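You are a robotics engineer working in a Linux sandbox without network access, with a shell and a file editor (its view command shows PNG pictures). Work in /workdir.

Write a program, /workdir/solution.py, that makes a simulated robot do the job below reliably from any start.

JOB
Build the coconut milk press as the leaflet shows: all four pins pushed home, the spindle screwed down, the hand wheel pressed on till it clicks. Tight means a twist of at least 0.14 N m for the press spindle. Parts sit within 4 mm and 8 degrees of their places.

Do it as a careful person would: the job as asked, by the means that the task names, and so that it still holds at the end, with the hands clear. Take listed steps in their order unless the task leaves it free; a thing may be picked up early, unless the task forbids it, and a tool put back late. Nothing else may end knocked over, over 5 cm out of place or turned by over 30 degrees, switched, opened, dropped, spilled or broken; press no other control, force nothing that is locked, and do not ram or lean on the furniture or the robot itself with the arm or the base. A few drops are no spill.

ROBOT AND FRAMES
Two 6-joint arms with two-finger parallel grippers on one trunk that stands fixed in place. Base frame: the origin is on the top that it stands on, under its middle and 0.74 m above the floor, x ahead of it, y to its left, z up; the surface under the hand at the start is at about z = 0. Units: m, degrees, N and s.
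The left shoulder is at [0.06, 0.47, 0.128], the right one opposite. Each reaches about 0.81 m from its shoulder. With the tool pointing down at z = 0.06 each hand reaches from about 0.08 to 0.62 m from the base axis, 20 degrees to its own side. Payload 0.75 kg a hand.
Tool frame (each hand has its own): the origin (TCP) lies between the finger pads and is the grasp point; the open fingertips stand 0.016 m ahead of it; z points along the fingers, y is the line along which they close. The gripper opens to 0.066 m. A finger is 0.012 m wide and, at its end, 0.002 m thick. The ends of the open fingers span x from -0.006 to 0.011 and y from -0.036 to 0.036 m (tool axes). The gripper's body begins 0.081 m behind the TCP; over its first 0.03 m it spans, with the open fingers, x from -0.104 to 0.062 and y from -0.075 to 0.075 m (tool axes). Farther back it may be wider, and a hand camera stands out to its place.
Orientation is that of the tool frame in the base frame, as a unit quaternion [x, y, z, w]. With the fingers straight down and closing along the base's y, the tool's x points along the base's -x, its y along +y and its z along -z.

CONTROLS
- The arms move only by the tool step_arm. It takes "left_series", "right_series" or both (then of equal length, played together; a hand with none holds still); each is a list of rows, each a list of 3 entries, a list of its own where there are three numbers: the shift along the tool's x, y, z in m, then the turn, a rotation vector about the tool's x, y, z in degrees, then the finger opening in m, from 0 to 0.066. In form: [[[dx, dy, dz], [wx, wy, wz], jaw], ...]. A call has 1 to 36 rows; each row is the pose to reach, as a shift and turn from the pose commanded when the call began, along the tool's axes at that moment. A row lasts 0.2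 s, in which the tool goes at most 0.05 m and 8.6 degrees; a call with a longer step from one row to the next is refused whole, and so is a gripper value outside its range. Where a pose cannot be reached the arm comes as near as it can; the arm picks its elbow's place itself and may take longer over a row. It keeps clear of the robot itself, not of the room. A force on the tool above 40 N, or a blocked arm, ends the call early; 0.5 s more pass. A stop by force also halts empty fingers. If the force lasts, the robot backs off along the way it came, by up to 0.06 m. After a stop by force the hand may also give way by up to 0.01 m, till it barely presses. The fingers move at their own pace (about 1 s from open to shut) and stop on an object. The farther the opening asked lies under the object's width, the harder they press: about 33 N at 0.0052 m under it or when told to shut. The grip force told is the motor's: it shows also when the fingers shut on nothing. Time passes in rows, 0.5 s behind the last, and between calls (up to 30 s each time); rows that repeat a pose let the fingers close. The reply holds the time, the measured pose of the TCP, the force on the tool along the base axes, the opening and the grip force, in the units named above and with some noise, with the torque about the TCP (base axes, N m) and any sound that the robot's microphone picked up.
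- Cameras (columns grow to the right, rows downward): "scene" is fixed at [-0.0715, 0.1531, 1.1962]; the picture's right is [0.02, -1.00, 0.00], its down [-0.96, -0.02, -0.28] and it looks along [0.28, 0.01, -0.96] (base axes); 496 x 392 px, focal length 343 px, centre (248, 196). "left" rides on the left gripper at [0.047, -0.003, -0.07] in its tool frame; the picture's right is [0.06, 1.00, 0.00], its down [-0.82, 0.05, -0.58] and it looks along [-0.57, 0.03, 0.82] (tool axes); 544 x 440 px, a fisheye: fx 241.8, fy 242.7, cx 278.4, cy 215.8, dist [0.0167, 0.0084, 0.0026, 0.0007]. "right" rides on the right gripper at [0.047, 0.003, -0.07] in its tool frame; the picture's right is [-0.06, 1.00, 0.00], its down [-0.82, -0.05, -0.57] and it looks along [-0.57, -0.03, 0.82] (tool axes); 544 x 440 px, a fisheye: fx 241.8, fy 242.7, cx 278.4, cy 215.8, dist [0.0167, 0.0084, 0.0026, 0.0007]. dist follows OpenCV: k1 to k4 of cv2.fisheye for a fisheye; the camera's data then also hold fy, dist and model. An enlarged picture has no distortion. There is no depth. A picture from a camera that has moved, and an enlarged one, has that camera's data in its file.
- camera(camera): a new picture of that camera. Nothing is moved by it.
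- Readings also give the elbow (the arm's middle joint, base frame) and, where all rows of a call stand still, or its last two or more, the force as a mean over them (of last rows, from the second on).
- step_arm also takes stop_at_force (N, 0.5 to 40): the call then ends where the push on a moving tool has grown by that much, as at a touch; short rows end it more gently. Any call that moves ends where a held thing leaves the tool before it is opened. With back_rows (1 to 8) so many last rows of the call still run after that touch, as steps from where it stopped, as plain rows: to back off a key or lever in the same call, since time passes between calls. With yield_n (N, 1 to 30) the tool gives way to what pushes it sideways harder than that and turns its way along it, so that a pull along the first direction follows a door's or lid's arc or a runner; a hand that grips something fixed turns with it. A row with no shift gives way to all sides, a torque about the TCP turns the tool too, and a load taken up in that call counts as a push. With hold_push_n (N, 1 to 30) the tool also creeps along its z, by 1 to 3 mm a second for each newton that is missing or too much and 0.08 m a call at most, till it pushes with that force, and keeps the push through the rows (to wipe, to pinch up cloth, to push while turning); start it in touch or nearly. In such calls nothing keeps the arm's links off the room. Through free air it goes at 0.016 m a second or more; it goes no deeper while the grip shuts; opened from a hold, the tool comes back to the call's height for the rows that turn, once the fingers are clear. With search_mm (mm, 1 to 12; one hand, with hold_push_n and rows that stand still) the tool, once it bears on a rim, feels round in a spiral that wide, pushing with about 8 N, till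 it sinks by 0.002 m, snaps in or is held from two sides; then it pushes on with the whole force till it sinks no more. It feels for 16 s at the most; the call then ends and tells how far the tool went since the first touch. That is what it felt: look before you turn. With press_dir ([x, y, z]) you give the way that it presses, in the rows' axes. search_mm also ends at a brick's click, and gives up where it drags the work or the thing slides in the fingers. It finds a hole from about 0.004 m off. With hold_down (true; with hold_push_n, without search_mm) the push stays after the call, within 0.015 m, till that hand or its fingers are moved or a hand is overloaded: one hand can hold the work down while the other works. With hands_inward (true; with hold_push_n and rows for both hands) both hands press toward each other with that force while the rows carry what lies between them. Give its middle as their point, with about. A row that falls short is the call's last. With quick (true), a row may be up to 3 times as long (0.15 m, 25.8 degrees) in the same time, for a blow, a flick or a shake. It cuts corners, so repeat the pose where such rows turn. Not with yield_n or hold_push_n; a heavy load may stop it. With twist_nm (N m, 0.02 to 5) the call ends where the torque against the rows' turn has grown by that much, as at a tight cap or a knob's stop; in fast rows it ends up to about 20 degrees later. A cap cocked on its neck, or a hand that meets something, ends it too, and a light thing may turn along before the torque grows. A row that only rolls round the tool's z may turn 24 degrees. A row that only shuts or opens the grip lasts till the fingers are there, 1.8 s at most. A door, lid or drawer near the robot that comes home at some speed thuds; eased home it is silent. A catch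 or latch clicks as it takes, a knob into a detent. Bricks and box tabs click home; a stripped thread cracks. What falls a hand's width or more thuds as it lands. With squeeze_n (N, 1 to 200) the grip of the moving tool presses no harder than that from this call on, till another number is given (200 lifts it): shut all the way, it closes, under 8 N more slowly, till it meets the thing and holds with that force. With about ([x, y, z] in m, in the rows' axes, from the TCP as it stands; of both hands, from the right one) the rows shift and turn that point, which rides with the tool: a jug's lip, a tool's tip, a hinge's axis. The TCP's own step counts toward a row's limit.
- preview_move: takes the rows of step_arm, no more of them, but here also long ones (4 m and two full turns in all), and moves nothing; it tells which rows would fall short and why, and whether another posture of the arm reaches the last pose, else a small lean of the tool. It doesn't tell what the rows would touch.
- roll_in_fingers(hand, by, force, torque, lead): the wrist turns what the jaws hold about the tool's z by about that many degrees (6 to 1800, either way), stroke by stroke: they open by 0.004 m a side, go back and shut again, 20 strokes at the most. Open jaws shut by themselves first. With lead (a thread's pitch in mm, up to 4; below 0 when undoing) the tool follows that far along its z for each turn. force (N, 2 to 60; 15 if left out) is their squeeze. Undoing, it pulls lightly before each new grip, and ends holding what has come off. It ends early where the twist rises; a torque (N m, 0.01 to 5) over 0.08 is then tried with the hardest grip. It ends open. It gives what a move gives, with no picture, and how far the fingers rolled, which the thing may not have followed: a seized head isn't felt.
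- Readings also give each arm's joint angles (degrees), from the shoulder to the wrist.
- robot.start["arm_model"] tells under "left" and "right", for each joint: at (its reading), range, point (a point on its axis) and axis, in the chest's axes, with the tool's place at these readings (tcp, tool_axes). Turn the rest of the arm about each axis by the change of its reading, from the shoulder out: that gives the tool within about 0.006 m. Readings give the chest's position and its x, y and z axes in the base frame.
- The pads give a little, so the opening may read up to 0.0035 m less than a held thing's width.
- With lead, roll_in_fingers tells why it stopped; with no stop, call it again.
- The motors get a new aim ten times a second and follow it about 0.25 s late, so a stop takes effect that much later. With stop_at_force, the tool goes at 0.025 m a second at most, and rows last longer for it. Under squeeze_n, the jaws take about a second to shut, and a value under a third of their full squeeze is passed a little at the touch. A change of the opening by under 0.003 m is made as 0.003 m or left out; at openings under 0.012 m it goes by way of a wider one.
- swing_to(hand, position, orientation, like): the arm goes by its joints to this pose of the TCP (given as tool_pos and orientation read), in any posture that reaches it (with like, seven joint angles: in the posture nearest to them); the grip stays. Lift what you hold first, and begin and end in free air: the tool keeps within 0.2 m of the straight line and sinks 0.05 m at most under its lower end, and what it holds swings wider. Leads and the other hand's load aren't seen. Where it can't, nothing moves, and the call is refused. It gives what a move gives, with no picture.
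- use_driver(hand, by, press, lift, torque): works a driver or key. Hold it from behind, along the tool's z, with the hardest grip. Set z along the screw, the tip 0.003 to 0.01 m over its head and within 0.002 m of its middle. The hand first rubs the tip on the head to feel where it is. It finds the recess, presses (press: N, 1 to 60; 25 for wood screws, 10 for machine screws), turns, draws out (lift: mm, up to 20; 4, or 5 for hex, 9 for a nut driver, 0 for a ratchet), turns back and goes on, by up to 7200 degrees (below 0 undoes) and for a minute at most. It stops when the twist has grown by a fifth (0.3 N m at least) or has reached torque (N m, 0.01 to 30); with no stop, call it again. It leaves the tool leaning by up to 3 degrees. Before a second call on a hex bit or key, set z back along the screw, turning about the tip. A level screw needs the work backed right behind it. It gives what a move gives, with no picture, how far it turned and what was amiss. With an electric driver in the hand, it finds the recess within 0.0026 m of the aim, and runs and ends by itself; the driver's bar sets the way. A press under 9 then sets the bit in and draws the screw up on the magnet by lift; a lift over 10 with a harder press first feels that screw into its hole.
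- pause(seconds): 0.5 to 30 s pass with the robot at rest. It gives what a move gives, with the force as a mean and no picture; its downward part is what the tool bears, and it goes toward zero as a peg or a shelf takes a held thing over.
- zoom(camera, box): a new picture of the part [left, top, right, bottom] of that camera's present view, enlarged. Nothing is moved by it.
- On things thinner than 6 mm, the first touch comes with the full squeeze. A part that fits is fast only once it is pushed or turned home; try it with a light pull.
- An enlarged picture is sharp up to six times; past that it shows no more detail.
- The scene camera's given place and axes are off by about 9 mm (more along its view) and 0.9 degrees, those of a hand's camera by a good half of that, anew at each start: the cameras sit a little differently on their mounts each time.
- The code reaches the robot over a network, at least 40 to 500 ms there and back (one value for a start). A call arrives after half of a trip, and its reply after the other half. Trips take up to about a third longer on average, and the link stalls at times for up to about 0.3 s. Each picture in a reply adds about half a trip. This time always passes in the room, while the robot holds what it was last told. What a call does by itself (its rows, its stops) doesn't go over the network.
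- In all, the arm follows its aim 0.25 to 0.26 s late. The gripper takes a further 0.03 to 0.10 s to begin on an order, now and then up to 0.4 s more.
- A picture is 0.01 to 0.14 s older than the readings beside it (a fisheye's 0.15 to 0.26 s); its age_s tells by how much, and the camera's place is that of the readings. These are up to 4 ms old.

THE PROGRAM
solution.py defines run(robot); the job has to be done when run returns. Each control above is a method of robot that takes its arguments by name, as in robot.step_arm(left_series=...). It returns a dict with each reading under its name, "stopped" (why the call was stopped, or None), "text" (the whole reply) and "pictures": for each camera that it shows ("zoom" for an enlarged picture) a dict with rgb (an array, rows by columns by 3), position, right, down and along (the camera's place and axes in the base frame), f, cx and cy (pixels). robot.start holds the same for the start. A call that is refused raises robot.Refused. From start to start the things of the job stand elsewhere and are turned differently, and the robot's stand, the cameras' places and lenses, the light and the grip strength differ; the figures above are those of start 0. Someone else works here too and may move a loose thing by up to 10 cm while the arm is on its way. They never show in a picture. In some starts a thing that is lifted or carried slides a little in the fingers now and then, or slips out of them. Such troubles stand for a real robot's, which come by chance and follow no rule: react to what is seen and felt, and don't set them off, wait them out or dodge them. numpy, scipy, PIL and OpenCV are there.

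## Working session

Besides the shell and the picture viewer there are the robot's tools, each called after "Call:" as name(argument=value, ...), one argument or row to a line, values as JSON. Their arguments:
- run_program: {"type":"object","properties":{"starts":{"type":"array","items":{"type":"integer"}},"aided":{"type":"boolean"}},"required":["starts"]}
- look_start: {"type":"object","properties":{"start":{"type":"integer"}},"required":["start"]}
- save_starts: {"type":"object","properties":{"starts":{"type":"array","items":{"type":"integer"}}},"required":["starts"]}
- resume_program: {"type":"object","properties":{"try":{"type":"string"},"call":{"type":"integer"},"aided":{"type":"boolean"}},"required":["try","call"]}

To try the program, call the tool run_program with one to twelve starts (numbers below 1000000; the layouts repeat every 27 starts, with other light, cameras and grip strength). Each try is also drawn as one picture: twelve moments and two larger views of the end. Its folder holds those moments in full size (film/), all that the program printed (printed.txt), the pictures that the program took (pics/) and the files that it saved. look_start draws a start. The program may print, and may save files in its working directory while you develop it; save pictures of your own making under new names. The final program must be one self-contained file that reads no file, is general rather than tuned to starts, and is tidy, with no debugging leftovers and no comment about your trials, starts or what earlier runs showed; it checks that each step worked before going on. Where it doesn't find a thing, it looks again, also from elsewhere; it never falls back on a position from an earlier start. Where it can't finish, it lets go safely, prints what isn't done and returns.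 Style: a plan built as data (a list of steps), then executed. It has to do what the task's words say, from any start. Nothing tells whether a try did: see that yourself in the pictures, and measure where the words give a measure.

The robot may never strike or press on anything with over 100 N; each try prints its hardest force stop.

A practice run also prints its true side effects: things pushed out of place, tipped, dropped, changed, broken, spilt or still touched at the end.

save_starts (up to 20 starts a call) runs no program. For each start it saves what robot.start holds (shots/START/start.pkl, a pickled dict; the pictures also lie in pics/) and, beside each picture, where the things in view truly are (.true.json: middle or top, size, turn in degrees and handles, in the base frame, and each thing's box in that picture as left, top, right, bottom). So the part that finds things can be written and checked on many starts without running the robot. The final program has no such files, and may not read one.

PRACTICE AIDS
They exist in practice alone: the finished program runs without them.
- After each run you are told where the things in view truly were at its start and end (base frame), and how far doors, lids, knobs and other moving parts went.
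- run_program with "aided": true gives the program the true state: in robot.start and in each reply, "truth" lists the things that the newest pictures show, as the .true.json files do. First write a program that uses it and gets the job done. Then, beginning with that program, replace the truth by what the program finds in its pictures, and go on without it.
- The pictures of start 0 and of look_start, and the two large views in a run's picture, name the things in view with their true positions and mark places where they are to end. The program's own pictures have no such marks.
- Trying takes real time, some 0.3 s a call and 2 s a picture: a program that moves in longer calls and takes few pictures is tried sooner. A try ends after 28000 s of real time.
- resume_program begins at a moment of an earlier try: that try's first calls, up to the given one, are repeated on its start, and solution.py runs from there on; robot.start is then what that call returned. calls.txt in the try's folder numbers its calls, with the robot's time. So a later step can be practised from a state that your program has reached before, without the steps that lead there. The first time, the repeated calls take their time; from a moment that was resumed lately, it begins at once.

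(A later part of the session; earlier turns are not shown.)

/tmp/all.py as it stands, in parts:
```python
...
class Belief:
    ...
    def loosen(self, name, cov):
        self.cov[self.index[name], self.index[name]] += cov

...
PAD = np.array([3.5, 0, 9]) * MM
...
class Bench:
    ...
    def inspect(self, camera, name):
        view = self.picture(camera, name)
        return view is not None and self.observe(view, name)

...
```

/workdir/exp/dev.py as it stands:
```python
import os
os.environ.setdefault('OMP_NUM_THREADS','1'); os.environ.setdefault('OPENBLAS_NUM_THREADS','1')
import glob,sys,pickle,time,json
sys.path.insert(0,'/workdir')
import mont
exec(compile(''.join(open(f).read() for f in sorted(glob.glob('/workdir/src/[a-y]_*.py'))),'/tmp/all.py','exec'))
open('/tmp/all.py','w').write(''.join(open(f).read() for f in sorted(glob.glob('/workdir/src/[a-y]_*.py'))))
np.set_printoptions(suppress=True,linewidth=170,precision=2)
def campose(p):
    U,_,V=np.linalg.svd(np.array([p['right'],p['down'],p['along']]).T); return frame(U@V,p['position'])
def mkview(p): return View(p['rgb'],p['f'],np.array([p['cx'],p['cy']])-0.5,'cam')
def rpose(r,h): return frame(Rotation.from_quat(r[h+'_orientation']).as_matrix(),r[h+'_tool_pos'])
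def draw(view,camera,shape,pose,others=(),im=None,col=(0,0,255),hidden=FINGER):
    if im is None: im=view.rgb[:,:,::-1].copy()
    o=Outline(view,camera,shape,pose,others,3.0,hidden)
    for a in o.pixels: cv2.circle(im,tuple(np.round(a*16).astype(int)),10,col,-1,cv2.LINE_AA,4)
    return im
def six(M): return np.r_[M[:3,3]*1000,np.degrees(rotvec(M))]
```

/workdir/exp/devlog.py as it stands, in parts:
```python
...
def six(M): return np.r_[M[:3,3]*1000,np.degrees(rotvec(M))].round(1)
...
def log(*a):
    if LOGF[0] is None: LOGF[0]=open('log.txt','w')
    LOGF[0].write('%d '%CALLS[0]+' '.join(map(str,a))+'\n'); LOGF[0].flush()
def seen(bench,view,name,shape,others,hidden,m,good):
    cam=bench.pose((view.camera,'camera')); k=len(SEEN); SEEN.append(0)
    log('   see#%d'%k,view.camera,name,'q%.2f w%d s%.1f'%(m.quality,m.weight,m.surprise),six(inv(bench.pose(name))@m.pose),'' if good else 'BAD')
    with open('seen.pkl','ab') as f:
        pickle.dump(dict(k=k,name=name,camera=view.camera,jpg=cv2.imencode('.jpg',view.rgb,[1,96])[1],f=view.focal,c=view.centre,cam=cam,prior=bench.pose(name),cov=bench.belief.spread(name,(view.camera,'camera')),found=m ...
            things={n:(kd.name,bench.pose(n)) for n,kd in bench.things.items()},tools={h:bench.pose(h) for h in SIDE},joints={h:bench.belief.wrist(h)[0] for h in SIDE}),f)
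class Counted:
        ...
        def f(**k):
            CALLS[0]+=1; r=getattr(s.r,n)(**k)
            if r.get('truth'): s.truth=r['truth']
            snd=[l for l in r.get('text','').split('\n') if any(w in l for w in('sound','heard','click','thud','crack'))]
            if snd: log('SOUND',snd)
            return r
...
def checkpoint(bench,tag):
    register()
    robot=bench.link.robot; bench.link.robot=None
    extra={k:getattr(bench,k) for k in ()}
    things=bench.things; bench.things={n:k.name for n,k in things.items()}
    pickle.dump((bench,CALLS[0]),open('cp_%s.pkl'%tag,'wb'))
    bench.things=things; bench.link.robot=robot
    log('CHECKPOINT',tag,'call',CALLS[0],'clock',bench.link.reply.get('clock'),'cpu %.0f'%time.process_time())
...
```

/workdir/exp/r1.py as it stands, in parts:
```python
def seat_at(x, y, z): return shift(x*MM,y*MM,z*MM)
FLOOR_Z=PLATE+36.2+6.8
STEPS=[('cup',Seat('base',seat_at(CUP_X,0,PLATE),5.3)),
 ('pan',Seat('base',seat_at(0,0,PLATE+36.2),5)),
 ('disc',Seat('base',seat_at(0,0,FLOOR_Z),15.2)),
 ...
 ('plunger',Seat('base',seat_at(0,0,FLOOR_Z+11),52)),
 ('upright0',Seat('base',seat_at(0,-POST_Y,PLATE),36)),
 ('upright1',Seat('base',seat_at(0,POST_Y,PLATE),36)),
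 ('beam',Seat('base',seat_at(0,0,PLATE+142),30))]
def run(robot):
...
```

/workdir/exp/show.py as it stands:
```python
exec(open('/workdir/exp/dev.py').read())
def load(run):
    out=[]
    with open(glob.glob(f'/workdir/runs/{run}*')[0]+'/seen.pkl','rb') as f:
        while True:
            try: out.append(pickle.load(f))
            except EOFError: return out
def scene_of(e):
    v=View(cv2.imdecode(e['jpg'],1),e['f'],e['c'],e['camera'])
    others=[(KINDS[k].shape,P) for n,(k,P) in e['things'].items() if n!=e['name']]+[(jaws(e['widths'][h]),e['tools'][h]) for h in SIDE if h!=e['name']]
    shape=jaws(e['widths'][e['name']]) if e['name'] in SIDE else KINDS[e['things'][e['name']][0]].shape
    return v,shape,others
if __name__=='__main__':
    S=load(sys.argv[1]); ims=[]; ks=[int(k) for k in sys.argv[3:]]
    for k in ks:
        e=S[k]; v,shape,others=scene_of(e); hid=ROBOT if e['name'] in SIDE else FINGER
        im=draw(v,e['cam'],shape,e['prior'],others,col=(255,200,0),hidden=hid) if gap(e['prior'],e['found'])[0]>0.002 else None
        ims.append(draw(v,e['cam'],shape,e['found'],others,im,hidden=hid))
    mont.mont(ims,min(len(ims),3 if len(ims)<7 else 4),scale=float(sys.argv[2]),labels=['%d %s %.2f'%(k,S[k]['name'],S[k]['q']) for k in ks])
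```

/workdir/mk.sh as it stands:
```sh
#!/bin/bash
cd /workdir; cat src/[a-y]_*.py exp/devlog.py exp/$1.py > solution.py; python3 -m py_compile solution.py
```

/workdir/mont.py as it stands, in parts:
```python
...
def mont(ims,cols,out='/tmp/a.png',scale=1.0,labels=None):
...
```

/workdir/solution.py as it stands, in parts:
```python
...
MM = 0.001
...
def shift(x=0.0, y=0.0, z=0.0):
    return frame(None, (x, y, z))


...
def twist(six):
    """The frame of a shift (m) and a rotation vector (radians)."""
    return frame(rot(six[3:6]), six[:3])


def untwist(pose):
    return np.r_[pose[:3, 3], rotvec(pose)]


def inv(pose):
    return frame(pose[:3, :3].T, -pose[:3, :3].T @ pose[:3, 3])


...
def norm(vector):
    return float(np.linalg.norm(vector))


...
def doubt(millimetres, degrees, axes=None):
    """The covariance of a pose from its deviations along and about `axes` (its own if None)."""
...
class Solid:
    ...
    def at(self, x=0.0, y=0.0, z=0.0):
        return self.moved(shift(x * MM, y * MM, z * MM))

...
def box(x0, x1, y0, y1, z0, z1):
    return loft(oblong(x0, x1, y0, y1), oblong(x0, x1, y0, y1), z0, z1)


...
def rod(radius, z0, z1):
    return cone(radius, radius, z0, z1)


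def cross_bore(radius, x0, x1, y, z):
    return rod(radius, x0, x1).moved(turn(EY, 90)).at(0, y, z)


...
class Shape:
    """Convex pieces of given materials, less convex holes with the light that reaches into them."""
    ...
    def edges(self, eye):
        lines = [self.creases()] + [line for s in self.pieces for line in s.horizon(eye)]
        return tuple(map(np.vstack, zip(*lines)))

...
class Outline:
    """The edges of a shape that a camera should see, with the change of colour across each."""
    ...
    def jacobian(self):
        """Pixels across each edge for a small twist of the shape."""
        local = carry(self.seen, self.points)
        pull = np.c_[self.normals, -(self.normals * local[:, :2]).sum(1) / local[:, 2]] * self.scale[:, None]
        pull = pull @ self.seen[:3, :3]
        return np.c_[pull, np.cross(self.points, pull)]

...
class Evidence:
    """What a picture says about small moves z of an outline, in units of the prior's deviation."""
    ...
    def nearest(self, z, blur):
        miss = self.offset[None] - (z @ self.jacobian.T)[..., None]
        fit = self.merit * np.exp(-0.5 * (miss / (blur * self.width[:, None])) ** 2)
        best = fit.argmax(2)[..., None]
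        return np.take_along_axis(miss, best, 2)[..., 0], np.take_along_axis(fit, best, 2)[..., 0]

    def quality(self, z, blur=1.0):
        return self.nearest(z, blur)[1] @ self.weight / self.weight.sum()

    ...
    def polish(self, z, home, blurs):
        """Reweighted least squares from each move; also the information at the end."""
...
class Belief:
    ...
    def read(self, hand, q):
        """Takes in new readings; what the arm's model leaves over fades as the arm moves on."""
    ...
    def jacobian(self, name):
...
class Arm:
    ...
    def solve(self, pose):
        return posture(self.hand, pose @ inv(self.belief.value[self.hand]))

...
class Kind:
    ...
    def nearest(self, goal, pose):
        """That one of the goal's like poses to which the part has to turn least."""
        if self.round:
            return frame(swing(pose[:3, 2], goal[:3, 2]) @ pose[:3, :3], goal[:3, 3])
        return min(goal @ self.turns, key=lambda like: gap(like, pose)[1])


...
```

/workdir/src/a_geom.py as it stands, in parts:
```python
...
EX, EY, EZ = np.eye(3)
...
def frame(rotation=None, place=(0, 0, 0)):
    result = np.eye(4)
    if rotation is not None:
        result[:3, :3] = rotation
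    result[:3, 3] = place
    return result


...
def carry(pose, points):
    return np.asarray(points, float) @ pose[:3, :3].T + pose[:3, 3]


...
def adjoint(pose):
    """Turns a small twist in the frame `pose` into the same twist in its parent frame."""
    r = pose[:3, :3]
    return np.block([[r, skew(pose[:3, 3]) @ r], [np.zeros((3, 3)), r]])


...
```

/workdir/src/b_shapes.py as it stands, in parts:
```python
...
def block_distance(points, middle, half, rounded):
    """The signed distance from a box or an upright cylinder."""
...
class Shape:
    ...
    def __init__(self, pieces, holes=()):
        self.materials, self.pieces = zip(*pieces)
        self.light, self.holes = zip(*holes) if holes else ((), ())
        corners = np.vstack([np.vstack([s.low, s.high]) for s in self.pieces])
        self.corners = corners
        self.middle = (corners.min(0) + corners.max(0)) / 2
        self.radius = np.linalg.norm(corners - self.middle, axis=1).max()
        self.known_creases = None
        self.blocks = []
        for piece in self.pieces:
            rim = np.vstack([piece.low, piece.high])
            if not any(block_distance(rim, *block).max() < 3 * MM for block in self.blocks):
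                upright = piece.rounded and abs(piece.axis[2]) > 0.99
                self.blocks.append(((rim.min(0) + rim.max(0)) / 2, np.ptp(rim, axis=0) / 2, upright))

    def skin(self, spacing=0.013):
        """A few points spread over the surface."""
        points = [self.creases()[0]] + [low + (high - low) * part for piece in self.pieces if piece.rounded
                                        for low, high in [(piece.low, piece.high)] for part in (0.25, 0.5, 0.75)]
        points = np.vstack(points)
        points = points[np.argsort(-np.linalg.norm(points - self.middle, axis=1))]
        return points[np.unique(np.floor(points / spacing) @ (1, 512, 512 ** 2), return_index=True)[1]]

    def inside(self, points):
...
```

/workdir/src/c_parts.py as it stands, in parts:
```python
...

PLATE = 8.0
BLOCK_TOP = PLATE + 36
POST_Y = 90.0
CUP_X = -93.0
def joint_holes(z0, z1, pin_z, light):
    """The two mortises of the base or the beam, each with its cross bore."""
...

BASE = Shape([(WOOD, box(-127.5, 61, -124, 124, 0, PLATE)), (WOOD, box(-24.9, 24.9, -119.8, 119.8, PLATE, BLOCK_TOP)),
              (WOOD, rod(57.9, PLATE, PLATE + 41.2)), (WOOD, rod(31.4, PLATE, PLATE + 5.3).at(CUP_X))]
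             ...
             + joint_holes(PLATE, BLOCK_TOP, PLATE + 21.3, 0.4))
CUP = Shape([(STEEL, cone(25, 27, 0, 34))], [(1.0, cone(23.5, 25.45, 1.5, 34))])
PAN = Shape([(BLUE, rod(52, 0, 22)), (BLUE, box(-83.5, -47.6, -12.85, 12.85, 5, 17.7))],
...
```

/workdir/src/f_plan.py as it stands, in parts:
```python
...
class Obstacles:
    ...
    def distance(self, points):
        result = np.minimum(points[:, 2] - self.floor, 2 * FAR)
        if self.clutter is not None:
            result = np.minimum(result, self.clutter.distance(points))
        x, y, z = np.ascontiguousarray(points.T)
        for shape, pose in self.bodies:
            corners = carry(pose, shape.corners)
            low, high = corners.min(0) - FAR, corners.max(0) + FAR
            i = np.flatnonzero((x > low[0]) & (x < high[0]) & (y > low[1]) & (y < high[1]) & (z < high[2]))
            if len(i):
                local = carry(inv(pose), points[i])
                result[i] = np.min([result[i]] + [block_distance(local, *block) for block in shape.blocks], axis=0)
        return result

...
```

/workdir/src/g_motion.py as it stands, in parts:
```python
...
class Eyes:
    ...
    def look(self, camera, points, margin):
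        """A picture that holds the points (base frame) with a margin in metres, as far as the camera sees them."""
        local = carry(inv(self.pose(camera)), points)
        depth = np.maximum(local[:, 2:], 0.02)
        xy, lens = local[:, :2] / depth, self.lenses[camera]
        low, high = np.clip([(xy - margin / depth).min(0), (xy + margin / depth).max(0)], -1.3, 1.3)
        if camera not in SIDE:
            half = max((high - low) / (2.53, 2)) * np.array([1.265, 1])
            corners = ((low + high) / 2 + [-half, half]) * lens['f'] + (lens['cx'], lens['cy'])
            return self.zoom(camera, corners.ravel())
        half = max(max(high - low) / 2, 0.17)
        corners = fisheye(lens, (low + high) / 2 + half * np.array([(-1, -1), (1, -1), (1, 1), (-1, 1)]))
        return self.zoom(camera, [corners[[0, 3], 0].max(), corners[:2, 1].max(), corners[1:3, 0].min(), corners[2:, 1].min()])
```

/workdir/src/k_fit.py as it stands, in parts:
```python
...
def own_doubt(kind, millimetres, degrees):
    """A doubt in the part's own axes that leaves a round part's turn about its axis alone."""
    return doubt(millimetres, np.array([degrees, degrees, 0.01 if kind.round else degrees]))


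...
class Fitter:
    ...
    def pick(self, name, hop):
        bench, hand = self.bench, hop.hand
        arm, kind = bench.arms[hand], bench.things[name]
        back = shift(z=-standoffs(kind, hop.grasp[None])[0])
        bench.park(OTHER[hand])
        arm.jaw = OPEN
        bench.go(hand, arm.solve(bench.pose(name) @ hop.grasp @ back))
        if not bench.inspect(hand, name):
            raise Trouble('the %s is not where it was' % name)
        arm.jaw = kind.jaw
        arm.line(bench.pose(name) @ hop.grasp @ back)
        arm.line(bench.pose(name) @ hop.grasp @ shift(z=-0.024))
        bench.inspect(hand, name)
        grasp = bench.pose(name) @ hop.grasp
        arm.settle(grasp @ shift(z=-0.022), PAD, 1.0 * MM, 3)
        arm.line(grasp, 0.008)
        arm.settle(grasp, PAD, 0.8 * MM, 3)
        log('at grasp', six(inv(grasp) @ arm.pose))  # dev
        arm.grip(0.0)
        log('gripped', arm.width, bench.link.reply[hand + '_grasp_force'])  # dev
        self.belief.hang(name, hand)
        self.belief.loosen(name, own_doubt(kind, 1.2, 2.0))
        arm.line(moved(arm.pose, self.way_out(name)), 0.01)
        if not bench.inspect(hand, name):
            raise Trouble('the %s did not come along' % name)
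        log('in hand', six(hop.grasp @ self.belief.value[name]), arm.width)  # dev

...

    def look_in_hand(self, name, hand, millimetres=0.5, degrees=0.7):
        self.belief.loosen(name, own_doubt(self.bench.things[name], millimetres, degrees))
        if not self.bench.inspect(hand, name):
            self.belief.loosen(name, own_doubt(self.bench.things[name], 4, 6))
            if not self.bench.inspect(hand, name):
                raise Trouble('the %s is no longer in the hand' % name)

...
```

```bash
cd /workdir && sed -n '/CHECKPOINT cal/,$p' runs/013_start1/log.txt | cut -c1-170; python3 exp/show.py 013 0.7 $(grep -oP 'see#\K\d+' runs/013_start1/log.txt | tail -n +47 | head -12)
```

```text
67 CHECKPOINT cal call 67 clock 176.8 cpu 6
67 hops cup [('left', 'base', np.float64(inf)), ('right', 'base', np.float64(2.3))]
67 go right 2 [ 33.  -7. 132.   2.  46.  -8.]
70    see#46 right cup q0.66 w221 s4.8 [ 0.8  2.3 -2.4  0.1 -0.  -0.4] 
73    see#47 right cup q0.65 w223 s2.5 [ 0.5  0.3 -0.3 -0.   0.  -0.5] 
76 at grasp [-0.  -0.   0.8 -0.   0.2  0.3]
77 gripped 0.0515 32.8
79    see#48 right cup q0.68 w176 s0.8 [ 0.1 -0.9  0.1 -0.3 -0.3 -0. ] 
79 in hand [-0.3 -0.8  0.9 -0.4 -0.2 -0.2] 0.0515
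79 go right 3 [69. 54. 34. -6. 85. 39.]
82    see#49 right cup q0.76 w185 s0.1 [ 0.  -0.   0.  -0.  -0.  -0.1] 
83    see#50 right base q0.65 w793 s4.1 [-1.4  1.1 -0.2  0.   0.1  0. ] 
85    see#51 right cup q0.76 w185 s0.2 [-0.  0.  0.  0.  0. -0.] 
92 hover 7 [-0.4 -0.5  7.9]
93   in 0 [-0.   0.7  4.4] [2.1, 6.8, 0.5]
94   in 0 [-0.7 -0.3  0.6] [-4.1, -11.1, -3.6]
99    see#52 right cup q0.73 w211 s0.7 [-0.3  0.3 -0.6 -0.   0.  -0.3] 
99 placed cup [  0.    0.    0.   -0.   -0.  119.5] [ 0.5  0.6 -0.1  0.1 -0.1 -0.5]
99 TRUTH cup [0.301, 0.085, 0.027] 123.0 0 [0.01, 0.044] belief [295.4  84.4  26.5]
99 CHECKPOINT cup call 99 clock 244.9 cpu 7
99 hops pan [('left', 'base', np.float64(5.6)), ('right', 'base', np.float64(3.3))]
99 go right 3 [39. 20. 98. -6. 43. 16.]
101    see#53 right pan q0.74 w423 s5.0 [-0.6 -0.5 -2.1 -0.  -0.   0.1] 
104    see#54 right pan q0.71 w359 s1.2 [-0.2  0.2  0.1  0.   0.  -0. ] 
107 at grasp [ 0.1  0.6  0.2  0.1  0.  -0.3]
108 gripped 0.0029 33.0
110    see#55 right pan q0.56 w232 s3.9 [ 4.3  1.9  1.   0.6  0.1 -0.5] 
110 in hand [ 4.9  1.5  1.2  0.7  0.1 -1. ] 0.0029
110 go right 3 [ 59.  46.  44. -10.  73.  29.]
112    see#56 right pan q0.57 w234 s0.3 [ 0.   0.1 -0.1  0.1 -0.   0.1] 
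113    see#57 right base q0.57 w544 s1.8 [-0.2 -0.1 -0.6  0.   0.  -0. ] 
115    see#58 right pan q0.58 w235 s0.4 [-0.  -0.   0.  -0.   0.   0.3] 
119 hover 4 [-0.3 -0.4  7.4]
120   in 0 [0.9 0.3 2.5] [8.4, 13.3, 0.7]
121   in 0 [ 1.3 -0.2  0.4] [0.5, 1.9, -1.3]
126    see#59 right pan q0.78 w408 s3.6 [ 0.2 -0.6 -1.   0.2  0.3 -5.2] 
126 placed pan [0. 0. 0. 0. 0. 0.] [ 1.4 -1.  -0.1  0.1  0.  -4.9]
126 TRUTH pan [0.38, 0.085, 0.057] -95.0 0 [0.046, 0.068] belief [374.6  84.6  56.9]
126 CHECKPOINT pan call 126 clock 292.1 cpu 7
126 hops disc [('left', 'base', np.float64(inf)), ('right', 'base', np.float64(inf)), ('right', None, np.float64(inf))]
```

View /tmp/a.png

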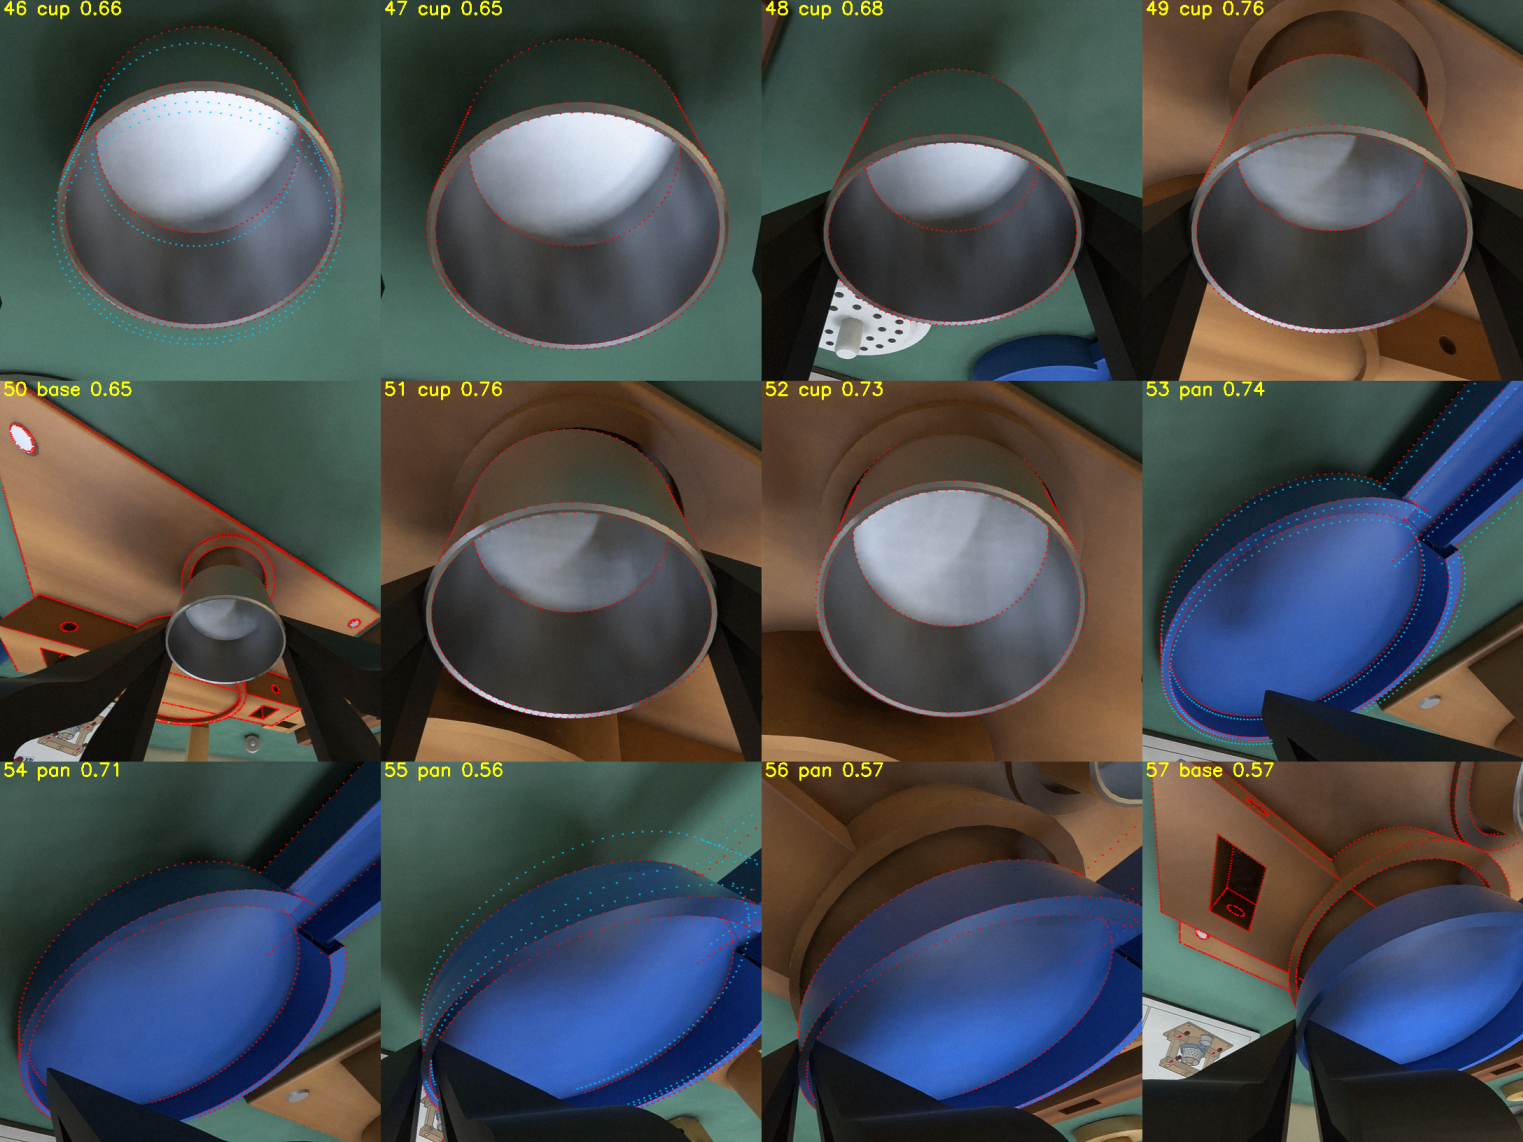

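```bash
cd /workdir
cat > exp/refine.py <<'E'
exec(open('/workdir/exp/show.py').read().split("if __name__")[0])
def refine(make,P,entries,iters=5,pose_doubt=doubt(2,0.7),hidden=FINGER,blurs=(3,2,1.5,1.2,1,1,1,1)):
    """P: name -> (value, sd). entries: seen records"""
    names=list(P); p0=np.array([P[n][0] for n in names],float); sd=np.array([P[n][1] for n in names],float); p=p0.copy()
    V=[]
    for e in entries:
        v,_,others=scene_of(e); V.append([v,e['cam'],e['found'].copy(),others,e['found'].copy()])
    root=np.linalg.cholesky(pose_doubt)
    for it in range(iters):
        S=make(**dict(zip(names,p))); D=[make(**dict(zip(names,p+0.2*np.eye(len(p))[k]))) for k in range(len(p))]
        H=np.diag(1/sd**2); g=(p0-p)/sd**2; Q=[]; back=[]
        for x in V:
            v,cam,pose,others,home=x
            for _ in range(2 if it==0 else 1):
                o=Outline(v,cam,S,pose,others,4.0,hidden)
                if o.weight.sum()<15: break
                ev=Evidence(o,root,8); hz=np.linalg.solve(root,untwist(inv(pose)@home))
                z,_=ev.polish(np.zeros((1,6)),hz,(blurs[it]*1.5,blurs[it],blurs[it]))
                pose=x[2]=pose@twist(root@z[0])
            if o.weight.sum()<15: back.append(None); continue
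            miss,fit=ev.nearest(z,blurs[it]); miss,fit=miss[0],fit[0]; Q.append(ev.quality(z)[0])
            w=fit*ev.weight/(blurs[it]*ev.width)**2*0.5
            pull=o.jacobian()[:,:3]; eye=inv(o.seen)[:3,3]; J=[]
            for d in [S]+D:
                pts,tan=d.edges(eye); dist,i=cKDTree(pts).query(o.points); off=pts[i]-o.points
                off-=tan[i]*(off*tan[i]).sum(1,keepdims=True); off[np.linalg.norm(off,axis=1)>0.45*MM]=0
                J.append((off*pull).sum(1)/0.2)
            J=np.array(J[1:]).T; A=ev.jacobian
            Haa=A.T@(A*w[:,None])+np.eye(6); Hap=A.T@(J*w[:,None]); K=np.linalg.solve(Haa,Hap)
            H+=J.T@(J*w[:,None])-Hap.T@K; g+=J.T@(w*miss)-K.T@(A.T@(w*miss)+hz-z[0]); back.append(K)
        step=np.linalg.solve(H,g)*1.3; p+=step
        for x,K in zip(V,back):
            if K is not None: x[2]=x[2]@twist(root@(-K@step))
        print(it,'q %.3f'%np.mean(Q),'step %.2f'%abs(step).max())
    print(', '.join('%s=%.2f(%.2f)'%(n,a,b) for n,a,b in zip(names,p,np.sqrt(np.diag(np.linalg.inv(H))))))
    return make(**dict(zip(names,p))),V
def pics(S,V,ks,scale=0.9):
    mont.mont([draw(V[k][0],V[k][1],S,V[k][2],V[k][3]) for k in ks],min(3,len(ks)),scale=scale)
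E
cat > exp/rf_base.py <<'E'
exec(open('/workdir/exp/refine.py').read())
def make(x0,x1,py,pl,bx,by,bt,pr,pt,sr,sf,rx,ro,ri,rt,mx,my,mf,hr,hz,scr,sct,sx0,sx1,sy):
    holes=[]
    for y in(-90,90): holes+=[(0.4,box(-mx,mx,y-my,y+my,mf,bt)),(0.4,cross_bore(hr,-bx,-mx,y,hz)),(0.4,cross_bore(hr,mx,bx,y,hz))]
    return Shape([(WOOD,box(x0,x1,-py,py,0,pl)),(WOOD,box(-bx,bx,-by,by,pl,bt)),(WOOD,rod(pr,pl,pt)),(WOOD,rod(ro,pl,rt).at(rx))]+[(STEEL,rod(scr,pl,sct).at(x,y)) for x in(sx0,sx1) for y in(-sy,sy)],
      [(0.9,rod(sr,sf,pt)),(0.9,rod(ri,pl,rt).at(rx))]+holes)
P=dict(x0=-127.5,x1=61,py=124,pl=10,bx=24.9,by=119.8,bt=46,pr=57.9,pt=51.2,sr=53.35,sf=46.2,rx=-93,ro=31.4,ri=26.4,rt=15.3,mx=13.45,my=9.45,mf=10,hr=4.35,hz=31.3,scr=3.75,sct=11.8,sx0=-112,sx1=46,sy=110)
P={k:(v,1.0) for k,v in P.items()}
E=[e for r in('012','013') for e in load(r) if e['name']=='base' and e['camera']!='scene' and e['k']>14]
for e in E: e['found']=e['found']@shift(z=-0.002)
S,V=refine(make,P,E,8)
pics(S,V,[2,3,4,7,9,11])
E
time python3 exp/rf_base.py
```

```text
0 q 0.689 step 1.57
1 q 0.750 step 0.65
2 q 0.761 step 0.09
3 q 0.764 step 0.06
4 q 0.765 step 0.03
5 q 0.765 step 0.01
6 q 0.765 step 0.01
7 q 0.765 step 0.00
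x0=-127.69(0.03), x1=61.39(0.02), py=124.27(0.02), pl=11.73(0.04), bx=24.85(0.01), by=119.74(0.02), bt=47.84(0.04), pr=57.91(0.02), pt=53.05(0.04), sr=53.24(0.02), sf=48.37(0.05), rx=-93.01(0.03), ro=31.37(0.02), ri=26.47(0.02), rt=17.01(0.05), mx=13.43(0.02), my=9.48(0.02), mf=11.86(0.13), hr=4.27(0.05), hz=33.21(0.09), scr=3.80(0.02), sct=13.75(0.06), sx0=-112.03(0.04), sx1=45.88(0.04), sy=110.02(0.03)
real	0m39.433s
user	0m38.255s
sys	0m0.285s
```

View /tmp/a.png

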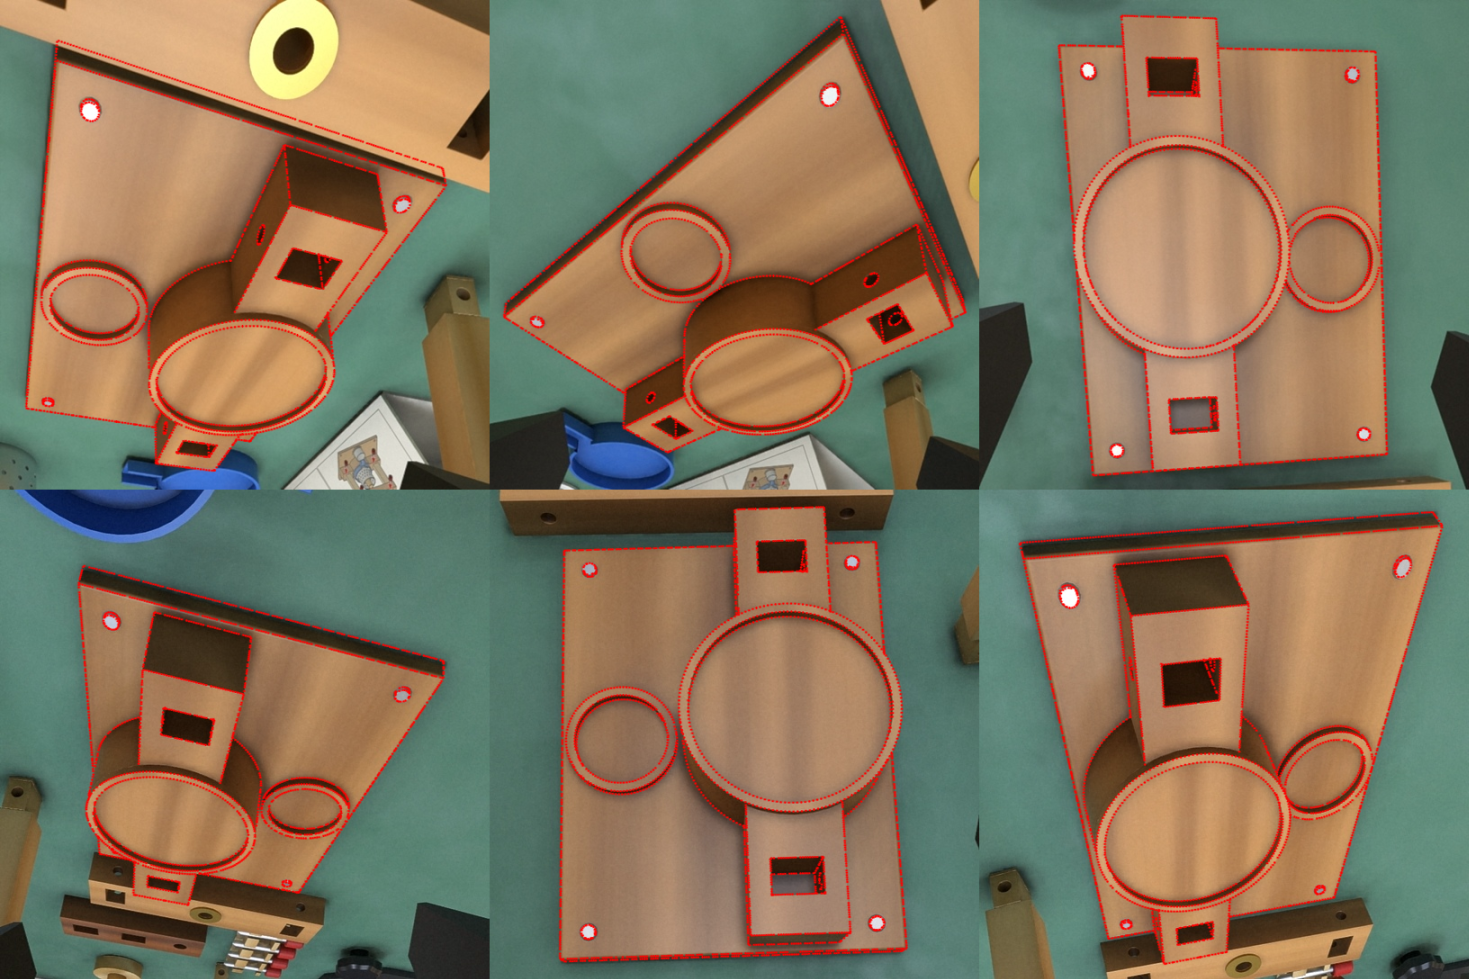

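```bash
cd /workdir && python3 - <<'E'
import re
def sub(f,a,b,c=1):
    s=open(f).read(); assert a in s,(f,a); open(f,'w').write(s.replace(a,b) if c==0 else s.replace(a,b,c))
sub('src/c_parts.py','PLATE = 8.0\nBLOCK_TOP = PLATE + 36','PLATE = 10.0\nBLOCK_TOP = 46.1')
s=open('src/c_parts.py').read()
i=s.index('BASE = Shape'); j=s.index('CUP = Shape')
s=s[:i]+'''BASE = Shape([(WOOD, box(-127.7, 61.4, -124.3, 124.3, -1.7, PLATE)),
              (WOOD, box(-24.85, 24.85, -119.75, 119.75, PLATE, BLOCK_TOP)),
              (WOOD, rod(57.9, PLATE, 51.3)), (WOOD, rod(31.4, PLATE, 15.3).at(CUP_X))]
             + [(STEEL, rod(3.8, PLATE, 12).at(x, y)) for x in (-112, 45.9) for y in (-110, 110)],
             [(0.9, rod(53.25, 46.6, 51.3)), (0.9, rod(26.45, PLATE, 15.3).at(CUP_X))]
             + joint_holes(PLATE, BLOCK_TOP, 31.4, 0.4))
'''+s[j:]
open('src/c_parts.py','w').write(s)
sub('src/b_shapes.py','''                self.blocks.append(((rim.min(0) + rim.max(0)) / 2, np.ptp(rim, axis=0) / 2, upright))
''','''                self.blocks.append(((rim.min(0) + rim.max(0)) / 2, np.ptp(rim, axis=0) / 2, upright))
        self.hollows = [(hole.low.mean(0) + 0.1 * EZ, np.ptp(hole.low, axis=0) / 2 + 0.1 * EZ, True)
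                        for hole in self.holes if hole.rounded and hole.radius > 20 * MM]

    def distance(self, points):
        """Roughly how far points lie outside it."""
        outer = np.min([block_distance(points, *block) for block in self.blocks], axis=0)
        return np.max([outer] + [np.where(points[:, 2] > self.middle[2], -block_distance(points, *hollow), -1)
                                 for hollow in self.hollows], axis=0)
''')
sub('src/f_plan.py','''                local = carry(inv(pose), points[i])
                result[i] = np.min([result[i]] + [block_distance(local, *block) for block in shape.blocks], axis=0)
''','''                result[i] = np.minimum(result[i], shape.distance(carry(inv(pose), points[i])))
''')
sub('src/b_shapes.py','''        return np.max([outer] + [np.where(points[:, 2] > self.middle[2], -block_distance(points, *hollow), -1)
                                 for hollow in self.hollows], axis=0)''','''        return np.max([outer] + [-block_distance(points, *hollow) for hollow in self.hollows], axis=0)''')
sub('src/b_shapes.py','''for hole in self.holes if hole.rounded and hole.radius > 20 * MM]''','''for hole in self.holes if hole.rounded and hole.radius > 30 * MM]''')
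# in-hand doubt
sub('src/k_fit.py','''        self.belief.loosen(name, own_doubt(kind, 1.2, 2.0))
''','''        self.loosen_in_hand(name, 1.2, 3.0)
''')
sub('src/k_fit.py','''    def look_in_hand(self, name, hand, millimetres=0.5, degrees=0.7):
        self.belief.loosen(name, own_doubt(self.bench.things[name], millimetres, degrees))
        if not self.bench.inspect(hand, name):
            self.belief.loosen(name, own_doubt(self.bench.things[name], 4, 6))
''','''    def loosen_in_hand(self, name, millimetres, degrees):
        """The part may have shifted between the pads and turned about them."""
        link = adjoint(inv(self.belief.value[name]) @ frame(None, PAD))
        link[5] *= not self.bench.things[name].round
        self.belief.loosen(name, link @ doubt(millimetres * np.array([1, 0.6, 1]), degrees) @ link.T)

    def look_in_hand(self, name, hand, millimetres=0.5, degrees=0.7):
        self.loosen_in_hand(name, millimetres, degrees)
        if not self.bench.inspect(hand, name):
            self.loosen_in_hand(name, 4, 6)
''')
sub('src/k_fit.py',"""        log('in hand', six(hop.grasp @ self.belief.value[name]), arm.width)  # dev""",
"""        log('in hand', six(hop.grasp @ self.belief.value[name]), arm.width, 'origin', self.belief.value[name][:3, 3] / MM, 'axis', self.belief.value[name][:3, 2] * 100)  # dev""")
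sub('src/g_motion.py',"[(xy - margin / depth).min(0), (xy + margin / depth).max(0)], -1.3, 1.3)","[(xy - margin / depth).min(0), (xy + margin / depth).max(0)], -1.5, 1.5)")
sub('exp/r1.py',"FLOOR_Z=PLATE+36.2+6.8","FLOOR_Z=46.3+6.8")
sub('exp/r1.py',"seat_at(0,0,PLATE+36.2)","seat_at(0,0,46.3)")
sub('exp/r1.py',"POST_Y,PLATE),36)","POST_Y,16.1),30)",0)
sub('exp/r1.py',"PLATE+142","158.1")
E
python3 - <<'E'
exec(open('/workdir/exp/show.py').read().split("if __name__")[0])
S=load('013')
for k in (53,54,55,59): e=S[k]; print(e['f'],e['c'], (inv(e['cam'])@e['found'])[:3,3])
E
ls runs/013_start1/pics | tail -3; cat runs/013_start1/pics/$(ls runs/013_start1/pics | grep json | tail -1)
```

```text
393.8 [ 33.1 518.7] [ 0.05 -0.05  0.12]
390.4 [ 31.4 508.8] [ 0.05 -0.04  0.12]
350.8 [ 67.3 457.3] [ 0.05 -0.02  0.1 ]
385.2 [ 43.4 507.4] [ 0.05 -0.04  0.13]
141_zoom.png
153_zoom.json
153_zoom.png
{"position": [0.344, 0.0086, 0.1596], "right": [-0.4467, 0.8936, 0.0444], "down": [0.4985, 0.2073, 0.8417], "along": [0.743, 0.3981, -0.5381], "f": 385.2, "cx": 43.9, "cy": 507.9, "age_s": 0.23}
```

```bash
cd /workdir && ./mk.sh r1
```

```text
(no output)
```

Call:
run_program(
  starts=[1],
  aided=true,
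)

```text
start 1: the program crashed; ended at 354 s after 152 calls; force stops 0; side effects: mp grid is still touched; picture: runs/014_start1/film.png
truly, at the start (base frame, m): steel cup middle [0.317, -0.297, 0.017], turned 131.0 degrees; spouted drip pan middle [0.429, -0.122, 0.011], turned -93.0 degrees; drain disc middle [0.453, -0.27, 0.015], turned -27.0 degrees; perforated sleeve middle [0.243, -0.152, 0.029], turned -3.0 degrees; wooden plunger middle [0.442, 0.534, 0.035], turned -132.0 degrees; pine upright middle [0.513, 0.145, 0.086], turned -172.0 degrees; pine upright middle [0.297, 0.467, 0.086], turned -169.0 degrees; cross beam middle [0.349, 0.251, 0.016], turned -1.0 degrees; cross pin middle [0.264, 0.418, 0.014], turned -88.0 degrees; cross pin middle [0.265, 0.382, 0.014], turned -88.0 degrees; cross pin middle [0.267, 0.346, 0.014], turned -88.0 degrees; cross pin middle [0.268, 0.31, 0.014], turned -88.0 degrees; press spindle middle [0.591, 0.291, 0.013], turned -23.0 degrees; hand wheel middle [0.149, 0.342, 0.015], turned -87.0 degrees; steel spindle middle [0.385, -0.545, 0.085], turned -90.0 degrees; brass back plate middle [0.435, -0.395, 0.02], turned 0.0 degrees
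truly, at the end (base frame, m): steel cup middle [0.301, 0.084, 0.031], turned 120.0 degrees; spouted drip pan middle [0.379, 0.083, 0.057], turned -90.0 degrees; drain disc middle [0.455, -0.268, 0.063], turned -27.0 degrees; perforated sleeve middle [0.243, -0.152, 0.029], turned -3.0 degrees; wooden plunger middle [0.442, 0.534, 0.035], turned -132.0 degrees; pine upright middle [0.513, 0.145, 0.086], turned -172.0 degrees; pine upright middle [0.297, 0.467, 0.086], turned -169.0 degrees; cross beam middle [0.349, 0.251, 0.016], turned -1.0 degrees; cross pin middle [0.264, 0.418, 0.014], turned -88.0 degrees; cross pin middle [0.265, 0.382, 0.014], turned -88.0 degrees; cross pin middle [0.267, 0.346, 0.014], turned -88.0 degrees; cross pin middle [0.268, 0.31, 0.014], turned -88.0 degrees; press spindle middle [0.591, 0.291, 0.013], turned -23.0 degrees; hand wheel middle [0.149, 0.342, 0.015], turned -87.0 degrees; brass back plate middle [0.435, -0.395, 0.02], turned 0.0 degrees; washer rest middle [0.4, -0.395, 0.009], turned -90.0 degrees
truly, parts that move: brown mailer right inner wall turns from 90 (shut) to 0 (open) degrees: 0 at the start, 0 to 0 on the way, 0 at the end; brown mailer right wall top turns from 90 (shut) to 0 (open) degrees: 0 at the start, 0 to 0 on the way, 0 at the end; brown mailer right lid wing turns from 90 (shut) to 0 (open) degrees: 0 at the start, 0 to 0 on the way, 0 at the end
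Traceback (most recent call last):
  File "solution.py", line 1660, in run
    fitter.fit(name,seat); truth_vs(bench,name)
    ~~~~~~~~~~^^^^^^^^^^^
  File "solution.py", line 1556, in fit
    self.pick(name, hop)
    ~~~~~~~~~^^^^^^^^^^^
  File "solution.py", line 1477, in pick
    raise Trouble('the %s did not come along' % name)
devmod.Trouble: the disc did not come along
```

```bash
cd /workdir && cat > lg.sh <<'E'
#!/bin/bash
# lg.sh RUN [from-pattern]
sed -n "/${2:-CHECKPOINT cal}/,\$p" /workdir/runs/$1*/log.txt | sed -E 's/np.float64\(([^)]*)\)/\1/g; s/ +/ /g; s/\[ /[/g' | cut -c1-170
E
chmod +x lg.sh; grep -E "see#(1[5-9]|2[0-9]) |base \[38" runs/014*/log.txt | awk '{printf "%s %s %s | ", $3,$5,$7}'; echo; grep -E "^[0-9]+ base" runs/014*/log.txt; ./lg.sh 014;  python3 exp/show.py 014 0.7 $(grep -oP 'see#\K\d+' runs/014*/log.txt | tail -n 12 | sed -n '1,2p;5p;10,12p')
```

```text
scene q0.77 s0.2 | left q0.93 s0.5 | left q0.79 s0.2 | left q0.83 s2.0 | left q0.77 s2.8 | left q0.78 s5.6 | left q0.83 s4.5 | left q0.78 s3.1 | right q0.92 s0.6 | right q0.76 s0.9 | right q0.77 s4.9 | right q0.75 s3.3 | right q0.83 s3.6 | right q0.77 s5.1 | right q0.82 s2.8 | [389.5 -0.3 -0.1 | 
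53 base [389.5  84.3  -0.3   0.1  -0.1   0.2]
69 CHECKPOINT cal call 69 clock 183.8 cpu 6
69 hops cup [('left', 'base', inf), ('right', 'base', 2.3)]
69 go right 2 [33. -8. 132. 2. 46. -9.]
72 see#46 right cup q0.63 w224 s4.6 [1.8 2.3 -1.5 0.1 -0. 0.6] 
75 see#47 right cup q0.63 w225 s1.0 [0.1 -0.2 -0.2 -0. -0. -0.8] 
77 at grasp [-0.3 -0.4 -0.2 0.1 0.1 0.1]
78 gripped 0.0517 32.7
80 see#48 right cup q0.67 w182 s0.7 [-0.4 -0.2 0.2 -0. -0.3 0.2] 
80 in hand [-0.3 -0.2 -0.1 -0.2 -0.2 -0.3] 0.0517 origin [7.3 -0.3 31.7] axis [-17. -0.4 -98.5]
80 go right 3 [69. 54. 33. -6. 85. 39.]
83 see#49 right cup q0.76 w189 s0.1 [-0. 0. 0. 0. -0. -0.] 
84 see#50 right base q0.67 w676 s2.8 [-1. 0.6 -0.3 0.1 0.1 0. ] 
86 see#51 right cup q0.76 w190 s0.1 [-0. 0. 0. 0. 0. 0.2] 
96 hover 10 [0.7 0.1 8.3]
97 in 0 [-1.7 -1.2 5. ] [-5.1, -15.1, -3.0]
98 in 1 [-0.2 0.3 6.8] [-5.6, -19.1, -3.8]
99 in 0 [-0.6 0.7 3.3] [6.5, 14.9, 5.1]
100 in 1 [0.6 1.7 3.3] [3.0, 8.2, -0.3]
101 in 2 [-0.8 0. 4.3] [-2.9, -5.9, -0.7]
102 in 0 [-0.8 0.6 2.5] [4.8, 11.8, 4.3]
103 in 1 [-0.4 0.3 2.4] [1.9, 3.8, -0.2]
104 in 2 [-1.2 0. 2.1] [1.2, 2.1, 2.0]
105 in 3 [-1.2 -0.3 2. ] [-7.0, -18.6, -2.6]
110 see#52 right cup q0.72 w222 s5.9 [-0.4 2.6 1.4 7.9 -0.5 0. ] 
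110 placed cup [0. 0. 0. -0. -0. 120.] [0.4 4. 3.6 8.3 -0.5 -0. ]
110 TRUTH cup [0.301, 0.084, 0.031] 120.0 8 [0.01, 0.051] belief [294.9 83.6 30.4]
110 CHECKPOINT cup call 110 clock 279.7 cpu 7
110 hops pan [('left', 'base', 5.6), ('right', 'base', 3.2)]
110 go right 3 [39. 20. 98. -6. 43. 16.]
112 see#53 right pan q0.73 w459 s3.5 [-0.9 -0.3 -1. -0.1 0.1 0.2] 
115 see#54 right pan q0.70 w438 s1.3 [-0. -0.1 -0.1 -0. 0.1 0.1] 
118 at grasp [-0.1 -0.4 -0.8 0.1 0.1 -0. ]
119 gripped 0.0029 32.9
121 see#55 right pan q0.69 w323 s2.0 [4.6 2.3 0.6 0.7 -0.1 -5.5] 
121 in hand [4.9 1.8 -0.4 0.7 -0.3 -5.6] 0.0029 origin [5.3 49.5 29. ] axis [-33.2 -0.8 -94.3]
121 go right 3 [58. 47. 42. -8. 73. 23.]
123 see#56 right pan q0.69 w318 s0.5 [-0. 0. -0. 0.2 0.1 -0. ] 
124 see#57 right base q0.61 w495 s2.1 [-0.2 -0.2 -0.6 0. 0.1 0. ] 
126 see#58 right pan q0.66 w321 s0.3 [0. -0. -0.1 0. 0. 0. ] 
134 hover 8 [0.4 -0.2 7.4]
135 in 0 [1. -0. -0.3] [11.0, 17.9, 1.9]
140 see#59 right pan q0.78 w375 s1.0 [0.1 -0.9 -0.1 0.4 0. -0.3] 
140 placed pan [0. 0. 0. 0. 0. 0.] [0.3 -1.5 -0.1 0.4 -0.1 -0.5]
140 TRUTH pan [0.379, 0.083, 0.057] -90.0 0 [0.046, 0.068] belief [373.7 82.8 57.3]
140 CHECKPOINT pan call 140 clock 331.8 cpu 8
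140 hops disc [('left', 'base', inf), ('right', 'base', 2.9)]
140 go right 3 [42. 14. 110. -37. 51. 92.]
142 see#60 right disc q0.61 w502 s2.1 [-0.5 -0.2 -0.7 -0.1 0.1 -0.2] 
145 see#61 right disc q0.54 w485 s3.2 [-0.1 0.8 -0. 0.1 -0. -0.5] 
149 at grasp [1.1 0.2 0.6 0.2 0.1 -0.2]
150 gripped 0.0116 33.1
152 see#62 right disc q0.38 w393 s0.8 [-0.1 0.1 0.9 0.1 0.1 -0.1] BAD
```

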